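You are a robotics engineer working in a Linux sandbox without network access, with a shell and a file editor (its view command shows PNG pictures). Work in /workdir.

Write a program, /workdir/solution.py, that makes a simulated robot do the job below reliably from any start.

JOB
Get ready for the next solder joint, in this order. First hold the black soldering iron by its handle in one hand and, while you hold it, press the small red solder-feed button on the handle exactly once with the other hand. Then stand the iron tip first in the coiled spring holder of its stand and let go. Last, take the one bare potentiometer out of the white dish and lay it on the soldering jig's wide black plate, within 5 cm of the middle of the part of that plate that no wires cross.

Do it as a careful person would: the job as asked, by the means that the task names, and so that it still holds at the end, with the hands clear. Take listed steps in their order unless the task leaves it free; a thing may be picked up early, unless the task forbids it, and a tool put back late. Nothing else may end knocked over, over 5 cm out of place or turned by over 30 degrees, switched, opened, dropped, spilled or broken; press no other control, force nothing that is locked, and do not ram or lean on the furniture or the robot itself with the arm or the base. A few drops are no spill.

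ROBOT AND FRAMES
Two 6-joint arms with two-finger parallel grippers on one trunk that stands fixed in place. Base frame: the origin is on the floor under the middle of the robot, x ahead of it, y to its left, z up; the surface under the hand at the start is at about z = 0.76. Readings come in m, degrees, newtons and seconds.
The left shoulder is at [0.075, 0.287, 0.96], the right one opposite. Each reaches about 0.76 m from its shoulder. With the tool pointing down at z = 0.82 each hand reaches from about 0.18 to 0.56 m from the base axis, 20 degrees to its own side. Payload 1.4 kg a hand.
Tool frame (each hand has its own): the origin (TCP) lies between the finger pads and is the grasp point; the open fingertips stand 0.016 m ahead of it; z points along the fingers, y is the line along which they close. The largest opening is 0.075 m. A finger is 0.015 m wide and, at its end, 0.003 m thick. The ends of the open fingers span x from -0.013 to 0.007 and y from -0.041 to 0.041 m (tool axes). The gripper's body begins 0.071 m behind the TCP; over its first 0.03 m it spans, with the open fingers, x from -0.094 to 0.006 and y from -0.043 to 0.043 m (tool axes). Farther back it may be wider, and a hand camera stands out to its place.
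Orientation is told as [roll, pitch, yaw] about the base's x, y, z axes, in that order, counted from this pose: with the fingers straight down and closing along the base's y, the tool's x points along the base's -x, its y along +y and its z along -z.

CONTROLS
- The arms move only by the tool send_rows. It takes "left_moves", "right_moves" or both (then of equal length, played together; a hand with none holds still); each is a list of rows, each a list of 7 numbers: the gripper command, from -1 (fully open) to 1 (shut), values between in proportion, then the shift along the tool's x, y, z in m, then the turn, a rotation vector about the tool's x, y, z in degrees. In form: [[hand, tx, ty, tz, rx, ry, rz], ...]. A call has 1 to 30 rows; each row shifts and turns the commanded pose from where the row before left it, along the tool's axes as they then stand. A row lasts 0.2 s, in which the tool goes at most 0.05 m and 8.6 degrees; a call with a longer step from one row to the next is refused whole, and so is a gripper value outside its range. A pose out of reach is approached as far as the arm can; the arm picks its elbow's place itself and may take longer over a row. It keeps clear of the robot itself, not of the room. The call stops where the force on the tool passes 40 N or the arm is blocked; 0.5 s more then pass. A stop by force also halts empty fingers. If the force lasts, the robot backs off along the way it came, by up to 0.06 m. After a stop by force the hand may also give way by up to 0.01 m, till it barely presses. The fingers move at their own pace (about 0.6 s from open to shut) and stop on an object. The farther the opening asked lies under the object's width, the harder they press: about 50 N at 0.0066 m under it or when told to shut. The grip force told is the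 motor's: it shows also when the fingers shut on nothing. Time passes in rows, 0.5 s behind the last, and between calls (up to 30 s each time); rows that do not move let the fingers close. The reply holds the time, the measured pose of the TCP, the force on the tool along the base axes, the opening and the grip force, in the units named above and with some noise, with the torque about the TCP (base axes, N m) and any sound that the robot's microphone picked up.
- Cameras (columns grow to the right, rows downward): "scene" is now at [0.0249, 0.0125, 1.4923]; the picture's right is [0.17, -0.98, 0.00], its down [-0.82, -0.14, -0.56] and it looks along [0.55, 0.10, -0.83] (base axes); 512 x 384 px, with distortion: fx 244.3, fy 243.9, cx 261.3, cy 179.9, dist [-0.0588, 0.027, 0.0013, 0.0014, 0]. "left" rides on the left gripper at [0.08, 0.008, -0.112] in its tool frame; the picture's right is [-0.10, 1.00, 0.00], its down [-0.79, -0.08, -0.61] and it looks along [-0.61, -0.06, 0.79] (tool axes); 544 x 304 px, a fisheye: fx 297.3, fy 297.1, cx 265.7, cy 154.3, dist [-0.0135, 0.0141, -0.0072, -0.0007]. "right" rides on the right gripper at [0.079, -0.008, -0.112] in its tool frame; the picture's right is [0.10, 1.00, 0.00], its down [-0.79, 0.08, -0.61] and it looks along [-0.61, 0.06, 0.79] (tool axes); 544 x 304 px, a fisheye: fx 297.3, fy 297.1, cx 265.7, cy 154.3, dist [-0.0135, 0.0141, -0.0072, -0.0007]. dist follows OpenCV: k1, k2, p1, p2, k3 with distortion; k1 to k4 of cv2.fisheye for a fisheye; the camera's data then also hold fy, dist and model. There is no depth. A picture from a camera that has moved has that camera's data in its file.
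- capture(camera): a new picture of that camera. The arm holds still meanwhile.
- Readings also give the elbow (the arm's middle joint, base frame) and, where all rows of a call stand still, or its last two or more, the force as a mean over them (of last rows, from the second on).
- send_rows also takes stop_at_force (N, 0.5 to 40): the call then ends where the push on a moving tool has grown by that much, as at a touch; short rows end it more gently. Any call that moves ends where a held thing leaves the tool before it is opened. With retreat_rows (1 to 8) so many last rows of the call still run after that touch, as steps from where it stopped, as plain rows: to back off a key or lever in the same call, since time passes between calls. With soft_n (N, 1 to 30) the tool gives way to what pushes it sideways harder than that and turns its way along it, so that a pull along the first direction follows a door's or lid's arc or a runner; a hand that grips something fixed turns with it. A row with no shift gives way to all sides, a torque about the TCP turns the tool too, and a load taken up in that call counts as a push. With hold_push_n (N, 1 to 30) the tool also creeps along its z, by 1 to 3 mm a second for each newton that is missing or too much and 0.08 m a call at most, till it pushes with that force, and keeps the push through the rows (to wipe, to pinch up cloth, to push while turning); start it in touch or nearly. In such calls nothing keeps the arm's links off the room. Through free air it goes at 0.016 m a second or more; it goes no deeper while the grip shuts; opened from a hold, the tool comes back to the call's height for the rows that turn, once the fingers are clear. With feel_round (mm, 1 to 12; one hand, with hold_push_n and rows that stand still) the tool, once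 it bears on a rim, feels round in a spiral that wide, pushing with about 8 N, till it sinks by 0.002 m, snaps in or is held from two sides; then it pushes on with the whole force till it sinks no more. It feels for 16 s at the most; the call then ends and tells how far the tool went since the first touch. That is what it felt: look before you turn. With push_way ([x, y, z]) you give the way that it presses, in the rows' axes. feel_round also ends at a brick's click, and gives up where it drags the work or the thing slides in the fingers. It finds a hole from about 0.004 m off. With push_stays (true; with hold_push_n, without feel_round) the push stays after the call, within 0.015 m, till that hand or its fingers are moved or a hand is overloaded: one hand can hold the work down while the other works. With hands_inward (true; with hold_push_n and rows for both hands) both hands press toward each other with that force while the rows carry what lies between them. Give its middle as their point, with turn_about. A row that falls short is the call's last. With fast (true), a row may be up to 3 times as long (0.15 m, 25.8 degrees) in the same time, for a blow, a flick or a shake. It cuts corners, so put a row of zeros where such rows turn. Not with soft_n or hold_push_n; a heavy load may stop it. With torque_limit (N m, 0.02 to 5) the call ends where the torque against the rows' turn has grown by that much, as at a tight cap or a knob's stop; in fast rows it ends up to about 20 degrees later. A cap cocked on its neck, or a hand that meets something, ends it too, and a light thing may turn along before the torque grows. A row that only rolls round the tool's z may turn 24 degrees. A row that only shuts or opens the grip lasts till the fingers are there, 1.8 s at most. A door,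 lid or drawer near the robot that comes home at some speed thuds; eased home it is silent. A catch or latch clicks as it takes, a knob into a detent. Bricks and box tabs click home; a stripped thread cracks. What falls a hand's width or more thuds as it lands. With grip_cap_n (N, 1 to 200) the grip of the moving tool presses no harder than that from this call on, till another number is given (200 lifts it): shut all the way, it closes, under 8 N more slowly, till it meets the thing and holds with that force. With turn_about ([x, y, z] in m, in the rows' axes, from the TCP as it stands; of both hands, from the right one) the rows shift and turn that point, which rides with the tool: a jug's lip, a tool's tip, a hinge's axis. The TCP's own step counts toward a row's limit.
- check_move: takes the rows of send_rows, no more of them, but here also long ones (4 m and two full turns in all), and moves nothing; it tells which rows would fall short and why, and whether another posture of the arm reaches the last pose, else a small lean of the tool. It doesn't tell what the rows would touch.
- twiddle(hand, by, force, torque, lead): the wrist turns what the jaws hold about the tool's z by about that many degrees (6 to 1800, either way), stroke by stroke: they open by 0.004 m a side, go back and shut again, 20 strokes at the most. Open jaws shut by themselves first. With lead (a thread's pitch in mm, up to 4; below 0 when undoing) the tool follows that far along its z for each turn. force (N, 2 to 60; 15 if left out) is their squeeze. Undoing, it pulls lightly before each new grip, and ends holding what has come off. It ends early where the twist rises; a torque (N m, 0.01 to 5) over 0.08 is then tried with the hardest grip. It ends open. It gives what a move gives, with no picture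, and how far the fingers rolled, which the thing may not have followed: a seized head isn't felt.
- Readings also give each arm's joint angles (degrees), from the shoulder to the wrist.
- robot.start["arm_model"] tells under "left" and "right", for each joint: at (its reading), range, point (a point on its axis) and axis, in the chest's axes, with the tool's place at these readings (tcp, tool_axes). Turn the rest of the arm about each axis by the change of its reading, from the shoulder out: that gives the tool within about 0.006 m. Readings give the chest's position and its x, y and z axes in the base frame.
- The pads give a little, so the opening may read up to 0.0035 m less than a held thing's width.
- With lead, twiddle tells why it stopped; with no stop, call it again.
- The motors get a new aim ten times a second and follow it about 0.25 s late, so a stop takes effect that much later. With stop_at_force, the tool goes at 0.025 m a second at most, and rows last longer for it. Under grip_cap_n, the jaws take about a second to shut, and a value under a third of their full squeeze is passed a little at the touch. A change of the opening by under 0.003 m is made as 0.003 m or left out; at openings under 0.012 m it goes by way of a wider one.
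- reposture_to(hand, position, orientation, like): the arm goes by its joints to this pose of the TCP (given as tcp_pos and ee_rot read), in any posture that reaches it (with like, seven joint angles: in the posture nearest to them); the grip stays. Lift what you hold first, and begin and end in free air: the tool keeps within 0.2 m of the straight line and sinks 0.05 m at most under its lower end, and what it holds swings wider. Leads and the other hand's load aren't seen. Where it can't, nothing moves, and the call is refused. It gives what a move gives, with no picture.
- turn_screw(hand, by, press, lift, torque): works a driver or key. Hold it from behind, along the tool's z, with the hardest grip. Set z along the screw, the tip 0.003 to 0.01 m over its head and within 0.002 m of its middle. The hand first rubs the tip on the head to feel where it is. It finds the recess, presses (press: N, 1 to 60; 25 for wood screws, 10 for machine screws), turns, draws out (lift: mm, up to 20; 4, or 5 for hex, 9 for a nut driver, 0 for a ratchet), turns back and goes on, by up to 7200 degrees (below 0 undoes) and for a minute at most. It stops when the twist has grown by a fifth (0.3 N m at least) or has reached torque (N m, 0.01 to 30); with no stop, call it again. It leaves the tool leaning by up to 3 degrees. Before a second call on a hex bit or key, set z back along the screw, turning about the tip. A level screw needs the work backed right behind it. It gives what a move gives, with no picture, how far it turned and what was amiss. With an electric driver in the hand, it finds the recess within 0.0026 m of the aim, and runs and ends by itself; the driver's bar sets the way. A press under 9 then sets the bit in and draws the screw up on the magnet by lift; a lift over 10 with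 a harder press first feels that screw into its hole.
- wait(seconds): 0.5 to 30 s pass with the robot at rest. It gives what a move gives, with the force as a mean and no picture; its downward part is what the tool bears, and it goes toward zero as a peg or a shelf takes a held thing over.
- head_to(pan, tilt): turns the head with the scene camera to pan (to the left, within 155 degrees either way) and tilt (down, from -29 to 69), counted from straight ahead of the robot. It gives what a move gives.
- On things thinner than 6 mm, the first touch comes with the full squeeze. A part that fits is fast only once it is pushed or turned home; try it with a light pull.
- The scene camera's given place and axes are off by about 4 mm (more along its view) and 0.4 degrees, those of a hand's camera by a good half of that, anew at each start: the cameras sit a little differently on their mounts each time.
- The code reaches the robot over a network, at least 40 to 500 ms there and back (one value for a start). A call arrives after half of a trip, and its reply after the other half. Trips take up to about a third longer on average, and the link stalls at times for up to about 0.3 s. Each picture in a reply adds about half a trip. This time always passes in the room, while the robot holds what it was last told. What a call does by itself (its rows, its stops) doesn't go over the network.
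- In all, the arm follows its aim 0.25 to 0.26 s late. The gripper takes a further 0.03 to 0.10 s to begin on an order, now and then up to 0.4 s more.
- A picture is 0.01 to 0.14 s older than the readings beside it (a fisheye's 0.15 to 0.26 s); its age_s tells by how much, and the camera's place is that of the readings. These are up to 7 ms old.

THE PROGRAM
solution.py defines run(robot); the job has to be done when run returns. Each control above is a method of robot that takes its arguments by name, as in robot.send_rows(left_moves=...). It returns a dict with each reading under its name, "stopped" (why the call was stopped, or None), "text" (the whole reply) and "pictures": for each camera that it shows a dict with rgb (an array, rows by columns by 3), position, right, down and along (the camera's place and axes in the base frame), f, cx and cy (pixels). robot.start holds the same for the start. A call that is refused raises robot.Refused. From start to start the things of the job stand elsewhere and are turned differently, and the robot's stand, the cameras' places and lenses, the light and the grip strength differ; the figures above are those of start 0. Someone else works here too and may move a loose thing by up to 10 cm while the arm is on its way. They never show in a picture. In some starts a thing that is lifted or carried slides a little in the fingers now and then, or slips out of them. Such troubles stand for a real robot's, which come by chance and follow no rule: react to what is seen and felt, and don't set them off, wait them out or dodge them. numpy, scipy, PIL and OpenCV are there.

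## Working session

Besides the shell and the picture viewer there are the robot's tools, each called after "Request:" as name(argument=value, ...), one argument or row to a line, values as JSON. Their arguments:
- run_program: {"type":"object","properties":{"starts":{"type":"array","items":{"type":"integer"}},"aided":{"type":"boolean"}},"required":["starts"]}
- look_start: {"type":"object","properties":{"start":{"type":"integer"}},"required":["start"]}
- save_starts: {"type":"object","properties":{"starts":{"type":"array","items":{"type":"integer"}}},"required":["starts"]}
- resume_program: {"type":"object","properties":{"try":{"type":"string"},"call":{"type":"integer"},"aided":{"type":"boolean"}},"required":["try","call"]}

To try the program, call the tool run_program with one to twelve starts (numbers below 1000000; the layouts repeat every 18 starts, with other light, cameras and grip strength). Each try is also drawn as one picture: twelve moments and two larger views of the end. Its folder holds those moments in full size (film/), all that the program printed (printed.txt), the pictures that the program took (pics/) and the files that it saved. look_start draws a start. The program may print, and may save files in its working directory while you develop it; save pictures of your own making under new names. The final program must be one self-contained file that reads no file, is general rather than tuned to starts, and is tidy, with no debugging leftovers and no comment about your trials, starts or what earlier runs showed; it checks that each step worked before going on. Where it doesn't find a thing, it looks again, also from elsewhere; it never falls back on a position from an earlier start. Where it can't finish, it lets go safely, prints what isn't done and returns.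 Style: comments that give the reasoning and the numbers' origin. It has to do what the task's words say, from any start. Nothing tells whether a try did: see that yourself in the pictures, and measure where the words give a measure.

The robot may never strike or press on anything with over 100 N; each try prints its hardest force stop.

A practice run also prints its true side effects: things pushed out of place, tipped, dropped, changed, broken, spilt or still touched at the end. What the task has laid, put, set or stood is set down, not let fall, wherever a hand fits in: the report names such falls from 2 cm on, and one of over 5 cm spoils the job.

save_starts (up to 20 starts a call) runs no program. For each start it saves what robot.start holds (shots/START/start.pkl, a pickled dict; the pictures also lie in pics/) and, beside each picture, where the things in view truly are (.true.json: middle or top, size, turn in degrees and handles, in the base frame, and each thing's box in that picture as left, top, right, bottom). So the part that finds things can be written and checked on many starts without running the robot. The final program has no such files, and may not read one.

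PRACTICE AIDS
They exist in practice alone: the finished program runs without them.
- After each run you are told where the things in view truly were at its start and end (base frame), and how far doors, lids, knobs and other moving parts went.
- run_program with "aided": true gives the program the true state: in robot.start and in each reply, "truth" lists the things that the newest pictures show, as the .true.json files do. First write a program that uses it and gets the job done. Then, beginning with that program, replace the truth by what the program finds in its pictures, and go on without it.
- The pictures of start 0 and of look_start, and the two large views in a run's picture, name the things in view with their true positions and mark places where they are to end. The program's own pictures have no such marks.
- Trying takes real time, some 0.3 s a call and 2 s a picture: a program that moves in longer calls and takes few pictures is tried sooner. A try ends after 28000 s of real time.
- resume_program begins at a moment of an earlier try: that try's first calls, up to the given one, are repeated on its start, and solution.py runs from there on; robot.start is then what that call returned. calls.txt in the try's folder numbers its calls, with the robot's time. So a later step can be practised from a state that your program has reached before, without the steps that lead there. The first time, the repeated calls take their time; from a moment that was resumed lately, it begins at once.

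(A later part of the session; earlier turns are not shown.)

View /workdir/tmp/ends46.png

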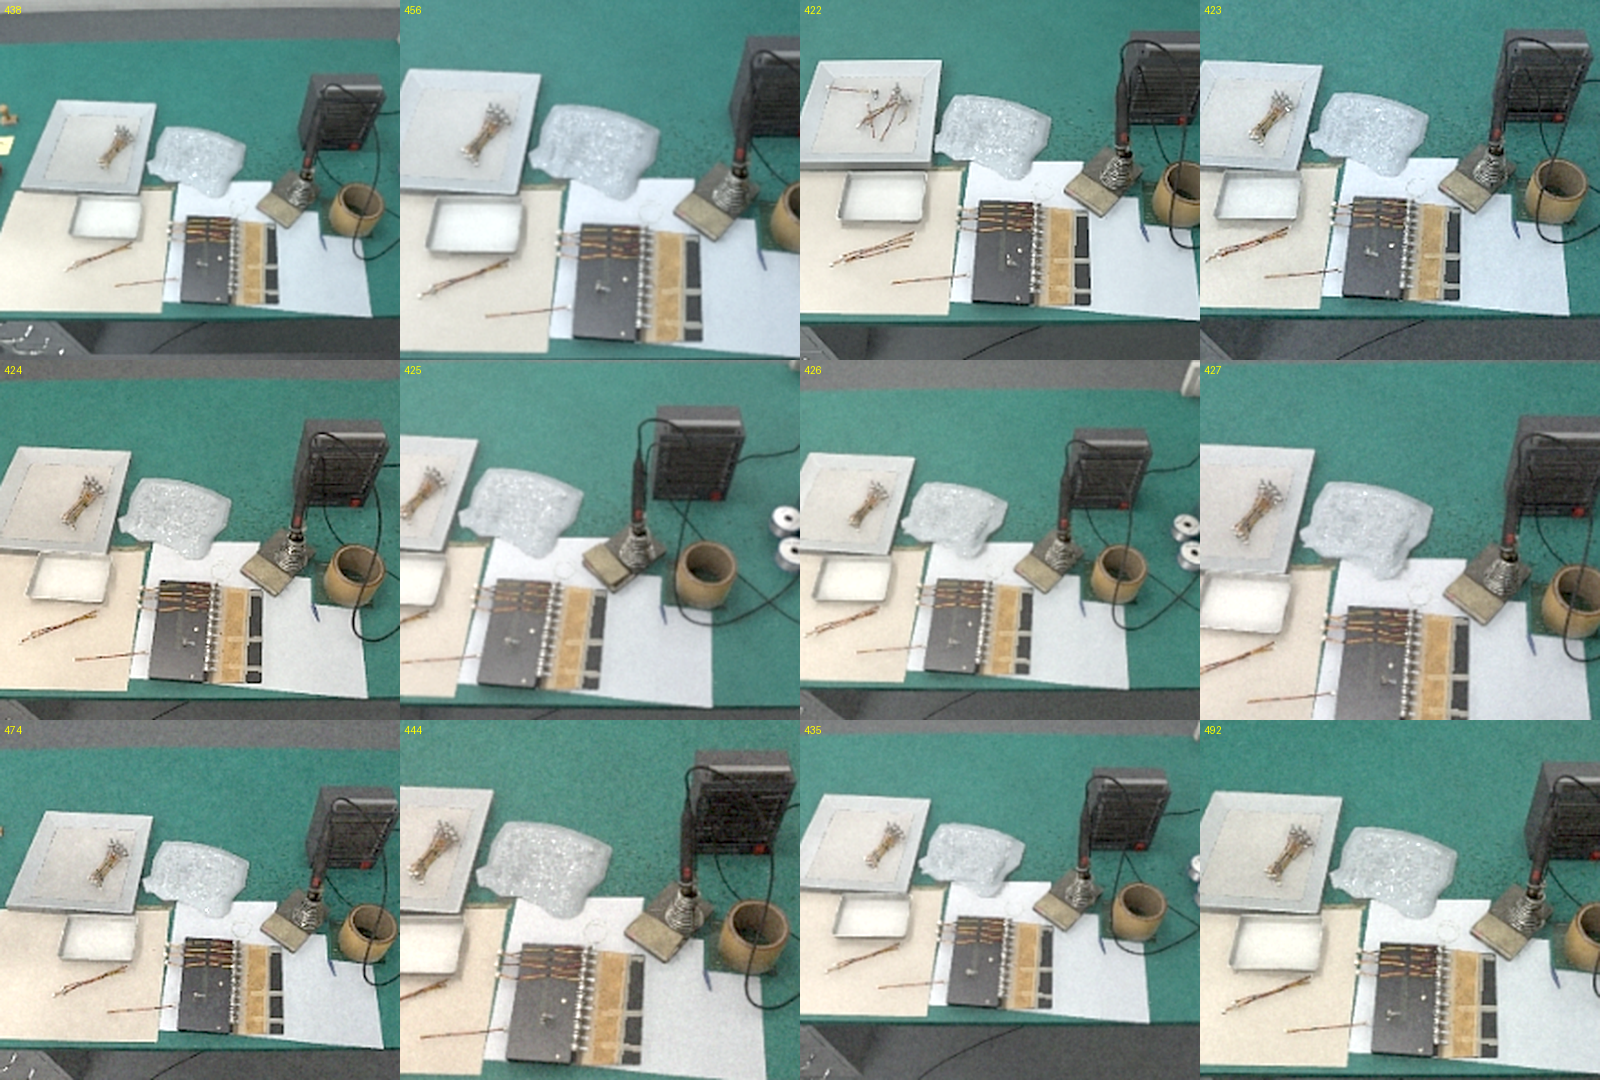

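```bash
cd /workdir; sed -n '140,560p' solution.py
```

```text
        return [cv2.remap(image, at[..., 0], at[..., 1], cv2.INTER_LINEAR)
                for image in (self.rgb, self.free)]


# ------------------------------------------------------------------------------ vision
# Light and exposure vary, so brightness is only compared by ratios (differences of logs).

def shade(rgb):
    """Log brightness. Green parts black things best from the green mat."""
    return np.log(rgb[..., 1] + 6)


def redness(rgb):
    """About 0 for grey, 0.2 for brass or cardboard, 0.4 and more for the button."""
    red, other = rgb[..., 0], np.maximum(rgb[..., 1], rgb[..., 2])
    return np.maximum(red - other, 0) / (red + other + 12)


def greenness(rgb):
    """About 0 for grey, 0.3 and more for the mat."""
    return (rgb[..., 1] - rgb[..., 0]) / (rgb[..., 1] + rgb[..., 0] + 12)


class TopView:
    """A picture redrawn from above on a level plane, where shapes have their true sizes."""

    def __init__(self, picture, middle, half, z, step):
        self.step = step
        nx, ny = (np.broadcast_to(half, 2) / step).astype(int)
        x, y = np.mgrid[-nx:nx + 1, -ny:ny + 1] * step
        self.points = np.stack([x + middle[0], y + middle[1], np.full(x.shape, z)], -1)
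        self.picture = picture
        self.rgb, free = picture.sample(self.points)
        self.seen = (free > 0.99).astype(np.float32)

    def stencil(self, half, degrees=0.0):
        """Coordinates along and across a heading, from which to cut shapes."""
        n = int(half / self.step) + 1
        x, y = np.mgrid[-n:n + 1, -n:n + 1] * self.step
        c, s, _ = level(degrees)
        return c * x + s * y, c * y - s * x

    def mean(self, image, shape):
        """The image's mean over the shape put at each point; NaN if mostly unseen."""
        kernel = shape.astype(np.float32) / shape.sum()
        total, part = (cv2.filter2D(a.astype(np.float32), -1, kernel,
                                    borderType=cv2.BORDER_CONSTANT)
                       for a in (image * self.seen, self.seen))
        return np.where(part > 0.3, total / np.maximum(part, 0.3), np.nan)

    def ring(self, image, inner, outer, sectors=8):
        """The means over the sectors of a ring round each point."""
        u, v = self.stencil(outer)
        sector = (np.arctan2(v, u) / (2 * np.pi) * sectors + 0.5) % sectors // 1
        band = within(np.hypot(u, v), inner, outer)
        return np.array([self.mean(image, band & (sector == i)) for i in range(sectors)])

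    def disc(self, image, radius):
        return self.mean(image, np.hypot(*self.stencil(radius)) <= radius)

    def middle(self, weight):
        return np.average(self.points.reshape(-1, 3), 0, weight.ravel() + 1e-12)

    def peaks(self, score, least, apart=0.03):
        """The indices of the score's local peaks over `least`, best first."""
        score = np.nan_to_num(score, nan=-9.0).astype(np.float32)
        size = 2 * int(apart / self.step) + 1
        top = (score == cv2.dilate(score, np.ones((size, size)))) & (score > least)
        return sorted(map(tuple, np.argwhere(top)), key=lambda index: -score[index])


def within(values, low, high):
    return (values >= low) & (values <= high)


def bench_view(picture, z, step):
    """All of the bench that an arm can reach."""
    return TopView(picture, (0.47, 0.0), (0.33, 0.56), z, step)


def iron_fit(picture, button, degrees):
    """How well an iron with this button fits each heading; about 1 at best.

    The handle is black from 0.085 behind the button to 0.018 before it and 0.019 wide, and
    the feed hose adds 0.007 on its left. A bright band and a brass nut lie 0.02 to 0.05 ahead.
    """
    ahead = np.array([level(d) for d in degrees])[:, None, None]
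    left = np.cross(UP, ahead)

    def strip(along, across, measure=shade):
        points = (button - UP * BUTTON_OVER_AXIS + ahead * np.array(along)[:, None, None]
                  + left * np.array(across)[:, None])
        rgb, free = picture.sample(points.reshape(len(degrees), -1, 3))
        return np.where(free > 0.99, measure(rgb), np.nan).reshape(points.shape[:-1]).mean(-1)

    def vote(step):
        # The mat is 0.5 brighter than the handle; white paper counts no more than that.
        return np.nan_to_num(np.clip(step / 0.5, -1, 1), nan=0.2).mean(-1)

    handle = np.r_[-0.085:-0.012:0.004, 0.012:0.018:0.003]
    black = strip(handle, [-0.0075, -0.005, -0.002, 0.002, 0.005])
    beside_button = np.fmin(black[:, -3], black[:, -1])[:, None]
    bright = strip([0.023, 0.025, 0.040, 0.044, 0.048], [-0.002, 0.002])
    return (-0.5 * vote(np.maximum(strip(handle, [0.0], greenness) - 0.12, 0) * 3)
            + 0.4 * vote(strip(handle, [-0.012, -0.014]) - black)
            + 0.2 * vote(strip(handle, [0.020, 0.023]) - black)
            + 0.3 * vote(0.5 - 1.5 * abs(black - beside_button))
            + 0.2 * vote(bright - beside_button))


def find_irons(view, degrees=np.arange(0.0, 360.0, 1.5)):
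    """Red spots on black handles in a view at the button's height: (place, heading), best first."""
    red = redness(view.rgb)
    spot = view.disc(red, 0.004) - np.sort(np.nan_to_num(view.ring(red, 0.011, 0.016)), 0)[-3]
    found = []
    for i, j in view.peaks(spot, 0.07, apart=0.012)[:60]:
        n = int(0.011 / view.step)
        near = np.s_[max(i - n, 0):i + n + 1, max(j - n, 0):j + n + 1]
        weight = np.clip(red[near] - red[near].max() / 2, 0, 0.08) * view.seen[near] + 1e-9
        place = np.average(view.points[near].reshape(-1, 3), 0, weight.ravel())
        fit = iron_fit(view.picture, place, degrees)
        best = degrees[np.argmax(fit)]
        # The fit's top is a few degrees wide: take its middle.
        off = (degrees - best + 180) % 360 - 180
        weight = np.clip(fit - fit.max() + 0.06, 0, None) * (abs(off) < 15)
        found.append((fit.max() + min(spot[i, j], 0.3), place, best + np.average(off, 0, weight)))
    return [(place, degrees) for score, place, degrees in sorted(found, key=lambda f: -f[0])
            if score > 0.9]


def find_mouth(view):
    """The coil's mouth in a view at its height: a very black disc with a lighter rim; or None."""
    brightness = shade(view.rgb)
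    rim = np.sort(view.ring(brightness, 0.014, 0.020), 0)[:3].mean(0)
    core = view.disc(brightness, 0.009)
    # It lies 1.8 and more under its rim and 2.7 under the paper; a spool's hole under 1.5.
    black = core < np.percentile(brightness[view.seen > 0], 97) - 1.9
    for index in view.peaks(np.where(black, rim - core, np.nan), 1.2)[:1]:
        near = np.linalg.norm(view.points - view.points[index], axis=-1) < 0.016
        weight = np.clip((rim[index] + core[index]) / 2 - brightness, 0, 0.4) * near
        return view.middle(weight)
    return None


def find_dish(view):
    """The dish, a pale and even floor in a rim of 0.148 by 0.105: (middle, heading) or None."""
    brightness = shade(view.rgb)
    slope = [cv2.Sobel(brightness, -1, *order) / 8 for order in ((0, 1), (1, 0))]
    # White on beige, the rim changes by only 0.04 a step: no edge counts for more.
    rough = np.minimum(np.hypot(*slope) / 0.04, 1)
    pale = brightness - np.percentile(brightness, 95)
    headings, scores = np.arange(0, 180, 7.5), []
    for degrees in headings:
        u, v = view.stencil(0.1, degrees)
        c, s, _ = level(degrees)
        along, across = (np.minimum(abs(a * slope[0] + b * slope[1]) / 0.04, 1)
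                         for a, b in ((c, s), (-s, c)))
        sides = [view.mean(along, (abs(u - end) < 0.006) & (abs(v) < 0.04))
                 for end in (-0.071, 0.071)]
        sides += [view.mean(across, (abs(v - end) < 0.006) & (abs(u) < 0.06))
                  for end in (-0.05, 0.05)]
        floor = (abs(u) < 0.056) & (abs(v) < 0.034)
        score = np.min(sides, 0) - view.mean(rough, floor)
        scores.append(np.where(view.mean(pale, floor) > -0.35, score, -1))
    scores = np.nan_to_num(scores, nan=-1)
    # The rim of a real dish scores 0.4 and more.
    for index in view.peaks(scores.max(0), 0.28)[:1]:
        return view.points[index], headings[scores.argmax(0)[index]]
    return None


def find_pots(picture, middle, half, z=POT_Z):
    """Specks like a bare potentiometer round a place: (place, score), best first.

    Such a speck has edges in all directions within 0.011, even ground round it and no red or
    yellow wire. A hand's camera scores the potentiometer 0.35 and more, the head 0.15 and more.
    """
    view = TopView(picture, middle, half + 0.025, z, 0.001)
    brightness = cv2.GaussianBlur(shade(view.rgb + 20), (0, 0), 0.8)
    gx, gy = np.gradient(brightness)
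    slope = np.hypot(gx, gy) + 1e-9
    edges = np.clip((slope - 0.012) / 0.036, 0, 1) * cv2.erode(view.seen, np.ones((5, 5)))
    one_way = np.hypot(*(view.disc(edges * part / slope ** 2, 0.011)
                         for part in (gx * gx - gy * gy, 2 * gx * gy)))
    round_about = np.sort(np.nan_to_num(view.ring(edges, 0.017, 0.023)), 0)[3:-1].mean(0)
    wires = 12 * view.disc(np.maximum(redness(view.rgb) - 0.1, 0), 0.018)
    score = view.disc(edges, 0.011) - one_way - round_about - wires
    found = []
    for index in view.peaks(score, 0.1, 0.015):
        near = np.linalg.norm(view.points - view.points[index], axis=-1) < 0.014
        place = view.middle(edges * near)
        if np.linalg.norm(flat(place - middle)) < half:
            found.append((place, score[index]))
    return found


def find_plate(picture):
    """The middle of the wire-free part of the jig's plate, or None.

    The plate is black, 0.088 by 0.186, with the jig's amber strip beside one long edge.
    """
    view = bench_view(picture, PLATE_Z, 0.004)
    brightness = shade(view.rgb)
    dark = (brightness < np.percentile(brightness, 95) - 0.55) & (greenness(view.rgb) < 0.15)
    amber = np.clip((view.rgb[..., 0] - view.rgb[..., 2]) / (view.rgb.sum(-1) + 18) / 0.2, 0, 1)
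    headings, scores = np.arange(0, 360, 7.5), []
    for degrees in headings:
        u, v = view.stencil(0.15, degrees)
        long, wide = abs(u) < 0.09, abs(v) < 0.044
        scores.append(view.mean(dark, long & wide)
                      - 0.5 * view.mean(dark, long & within(abs(v), 0.048, 0.06))
                      - 0.3 * view.mean(dark, wide & within(abs(u), 0.097, 0.11))
                      + 0.7 * view.mean(amber, long & within(v, 0.072, 0.105)))
    scores = np.nan_to_num(scores, nan=-1)
    # The jig scores about 1.4, other black things without a red or amber neighbour under 1.
    for index in view.peaks(scores.max(0), 1.1):
        middle, ahead = view.points[index], level(headings[scores.argmax(0)[index]])
        along, across = np.arange(-0.093, 0.094, 0.002), np.arange(-0.036, 0.037, 0.003)
        face = middle + along[:, None, None] * ahead + across[:, None] * np.cross(UP, ahead)
        # A red or yellow wire raises the ratio of red to blue, whatever the light's cast.
        rgb = picture.sample(face)[0] + 6
        warm = np.log(rgb[..., 0] / rgb[..., 2]).mean(1)
        ends = np.r_[along[0], along[warm > np.percentile(warm, 30) + 0.08], along[-1]]
        longest = np.argmax(np.diff(ends))
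        if np.diff(ends)[longest] > 0.085:    # 0.12 of the plate's length are free
            return middle + ahead * ends[longest:longest + 2].mean()
    return None


def plate_below(picture, place):
    """Whether a hand's camera sees the black plate all round this place."""
    view = TopView(picture, place, 0.022, PLATE_Z, 0.002)
    dark = shade(view.rgb) < np.percentile(shade(picture.rgb), 95) - 0.55
    return np.average(dark & (greenness(view.rgb) < 0.15), weights=view.seen + 1e-9) > 0.5


def flow(before, after):
    """By which pixels the room's corners have shifted between two pictures of a hand's camera."""
    # Local contrast alone is compared, since the exposure may have changed.
    a, b = (np.uint8(np.clip(128 + 150 * (cv2.GaussianBlur(x, (0, 0), 1.2)
                                          - cv2.GaussianBlur(x, (0, 0), 8)), 0, 255))
            for x in (shade(before.rgb + 15), shade(after.rgb + 15)))
    room = cv2.erode(np.uint8(before.free), np.ones((21, 21)))
    corners = cv2.goodFeaturesToTrack(a, 60, 0.02, 15, mask=room, blockSize=7)
    if corners is None:
        return np.zeros((1, 2))
    return (cv2.calcOpticalFlowPyrLK(a, b, corners, None)[0] - corners)[:, 0]


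def red_spot(picture, expected, slack):
    """The button's pixels, at most `slack` from where it is expected, as a mask; or None."""
    rgb = cv2.GaussianBlur(picture.rgb, (0, 0), 0.8)
    # The wires are red too, but thin: the opening takes them out.
    red = ((redness(rgb) > 0.24) & (rgb[..., 1] < 1.35 * rgb[..., 2] + 6)).astype(np.uint8)
    red = cv2.morphologyEx(red, cv2.MORPH_OPEN, np.ones((3, 3)))
    _, labels, stats, middles = cv2.connectedComponentsWithStats(red)
    near = np.linalg.norm(middles - picture.pixel(expected), axis=1) < slack
    # The red switches on the bench are farther off, and so look smaller than the button.
    areas = np.r_[0, (stats[:, cv2.CC_STAT_AREA] * near)[1:]]
    return labels == areas.argmax() if areas.max() >= 25 else None


def pixels_of(mask):
    return np.argwhere(mask)[:, ::-1].astype(float)


# The iron's front, as rods: from and to (m ahead of the button), radius, and how far each
# end lies to the left. They are the handle, nut, barrel, tip, hose and the solder's feed tube.
IRON_RODS = [(-0.08, 0.036, 0.0095, 0, 0), (0.036, 0.050, 0.006, 0, 0),
             (0.050, 0.100, 0.0027, 0, 0), (0.100, 0.113, 0.001, 0, 0),
             (-0.08, 0.052, 0.003, 0.013, 0.013), (0.052, 0.104, 0.0015, 0.013, 0.003)]


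def what_changed(empty, picture, plane):
    """On a grid of points: 1 where something has come into view, -1 where not, 0 if unknown."""
    (then, free), (now, _) = empty.sample(plane), picture.sample(plane)
    then, now = (cv2.GaussianBlur(np.log(rgb + 15), (0, 0), 0.8) for rgb in (then, now))
    # Exposure and the hand's soft shadow change whole rows alike.
    gain = np.median(now - then, axis=1, keepdims=True).astype(np.float32)
    then += cv2.blur(gain, (1, 61)).reshape(-1, 1, 3)
    # A hand's camera may have crept by a pixel, the head's has not.
    slack = np.ones((3, 3) if picture.fisheye else (1, 1))
    change = np.maximum(now - cv2.dilate(then, slack), cv2.erode(then, slack) - now).max(-1)
    change = np.clip((change - 0.14) / 0.08, -1, 1)    # grain stays under 0.08
    # Before black things the black handle changes nothing.
    black = then.max(-1) < np.log(np.percentile(empty.rgb, 95) / 5 + 15)
    return np.where(black & (change < 0), 0.2 * change, change) * (free > 0.99)


def sight_iron(empty, picture, mouth, tip_height, reach, left, length):
    """The upright iron as one camera sees it over the coil.

    The iron is what has changed since the picture `empty`. Both are redrawn on the upright
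    plane through the mouth that faces the camera, and the iron's outline is laid on the change,
    with its tip within `reach` of `tip_height`. Returns the plane's level axis, the iron's offset
    along it at the mouth's height, its lean (m for each m of height), the tip's height over the
    mouth, and how well it matched (1 at best, 0 with no iron).
    """
    step, leans = 0.001, np.arange(-0.36, 0.361, 0.015)
    sight = mouth - picture.place
    across, away = unit(np.cross(sight, UP)), unit(flat(sight))
    steep = -sight[2] / np.linalg.norm(flat(sight))
    # Seen from above, the holding fingers hide more of the iron's length.
    up, side = np.mgrid[-0.012:length - 0.025 * steep:step, -0.03:0.0301:step]
    rods = np.full(up.shape, np.inf)
    for start, end, radius, left_start, left_end in IRON_RODS:
        for s in np.linspace(0, 1, 80):
            off = left * (left_start + s * (left_end - left_start))
            height = TIP_AHEAD - (start + s * (end - start)) + off @ away * steep
            rods = np.minimum(rods, np.hypot(side - off @ across, (up - height) / steep) - radius)
    # Blur widens the change by about a pixel. A band round the outline has to be unchanged.
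    edge = 1.1 * np.linalg.norm(sight) / picture.focal[0]
    outline = np.float32(np.clip((edge - rods) / 0.001, -1, 1) * (rods < edge + 0.006))
    body = np.maximum(outline, 0)

    height, side = np.mgrid[tip_height - reach - 0.012:tip_height + reach + length:step,
                            -0.12:0.1201:step]
    change = what_changed(empty, picture, mouth + height[..., None] * UP + side[..., None] * across)
    change = np.float32(change * (height > (MOUTH_RADIUS + 0.003) * steep))    # not the coil
    scores = []
    for lean in leans:
        shear = np.float32([[1, -lean, -lean * height[0, 0] / step - 40], [0, 1, 0]])
        upright = cv2.warpAffine(change, shear, (161, len(change)))
        agreed, known, shown = (
            cv2.matchTemplate(a, b, cv2.TM_CCORR)[:int(2 * reach / step)]
            for a, b in ((upright, outline), (abs(upright), abs(outline)), (upright, body)))
        # Behind a finger nothing disagrees with the outline, so a quarter of it has to show.
        scores.append(np.minimum(agreed / (known + 0.05 * abs(outline).sum()),
                                 4 * shown / body.sum()))
    scores = np.array(scores)
    top = np.clip(scores - scores.max() + 0.03, 0, None)
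    lean, rise, offset = (np.average(grid, weights=top) for grid in np.indices(scores.shape))
    return (across, offset * step - 0.05, np.interp(lean, np.arange(len(leans)), leans),
            tip_height - reach + rise * step, scores.max())


# ------------------------------------------------------------------------------ motion

class Arm:
    """One arm: its latest readings and its kinematics. A pose is (TCP, tool axes)."""

    JOINTS = [0, 1, 3, 4, 5, 6]    # the third of the seven readings is a dummy

    def __init__(self, rig, side):
        self.rig, self.side = rig, side
        self.grip = -1.0
        model = rig.reading["arm_model"][side]
        chest = np.array(rig.reading["chest position"])
        self.zero, self.limits, points, directions = (
            np.array(model[key], float)[self.JOINTS] for key in ("at", "range", "point", "axis"))
        self.points, self.directions = points + chest, unit(directions)
        self.rest = (np.array(model["tcp"]) + chest,
                     Rotation.from_matrix(np.array(model["tool_axes"]).T).as_matrix())

    def _read(self, name):
        return np.array(self.rig.reading[f"{self.side}_{name}"], float)

    @property
    def tcp(self):
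        return self._read("tcp_pos")

    @property
    def axes(self):
        turn = Rotation.from_euler("xyz", self._read("ee_rot"), degrees=True)
        return turn.as_matrix() @ np.diag([-1.0, 1.0, -1.0])

    @property
    def gap(self):
        return float(self._read("finger_gap"))

    @property
    def joints(self):
        return self._read("joint angles")[self.JOINTS]

    def set_opening(self, gap):
        """The opening that the following rows ask for; 0 shuts the fingers."""
        self.grip = 1 - 2 * gap / FULL_OPENING

    def _chain(self, joints):
        """The TCP, the tool axes and each joint's point and axis at these joint angles."""
        turn, shift, points, directions = np.eye(3), np.zeros(3), [], []
        for point, direction, angle in zip(self.points, self.directions, joints - self.zero):
            points.append(turn @ point + shift)
            directions.append(turn @ direction)
            own = turned(direction, angle)
            turn, shift = turn @ own, shift + turn @ (point - own @ point)
        tcp, axes = self.rest
        return turn @ tcp + shift, turn @ axes, np.array(points), np.array(directions)

    def pose_at(self, joints):
        return self._chain(joints)[:2]

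    def lifts(self):
        """How far a degree of each joint lifts the TCP."""
        tcp, _, points, directions = self._chain(self.joints)
        return np.radians(np.cross(directions, tcp - points)[:, 2])

    def bent(self, pose, turns):
        """What becomes of a pose near the present one when the joints turn by so many degrees."""
        (here, now), (there, then) = self.pose_at(self.joints), self.pose_at(self.joints + turns)
        return pose[0] + pose[1] @ now.T @ (there - here), pose[1] @ now.T @ then

    def tipped(self, pose, drop):
        """The pose after the wrist's pitch joint alone has lowered the TCP by `drop`."""
        return self.bent(pose, [0, 0, 0, -drop / self.lifts()[3], 0, 0])

    def solve(self, pose):
        """Elbow-up joint angles for a pose (damped least squares), or None."""
        joints = np.array([10.0, 30.0, 90.0, 30.0, 90.0, 0.0])
        for _ in range(40):
            tcp, axes, points, directions = self._chain(joints)
            # A radian of turn weighs as 0.2 m, the hand's length.
            error = np.r_[pose[0] - tcp, 0.2 * cv2.Rodrigues(pose[1] @ axes.T)[0].ravel()]
            if np.linalg.norm(error) < 3e-4:
                return joints
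            slope = np.r_[np.cross(directions, tcp - points).T, 0.2 * directions.T]
            step = np.linalg.solve(slope.T @ slope + 1e-4 * np.eye(6), slope.T @ error)
            step *= min(1.0, 0.4 / abs(step).max())
            joints = np.clip(joints + np.degrees(step), *(self.limits + [2, -2]).T)
        return None
```

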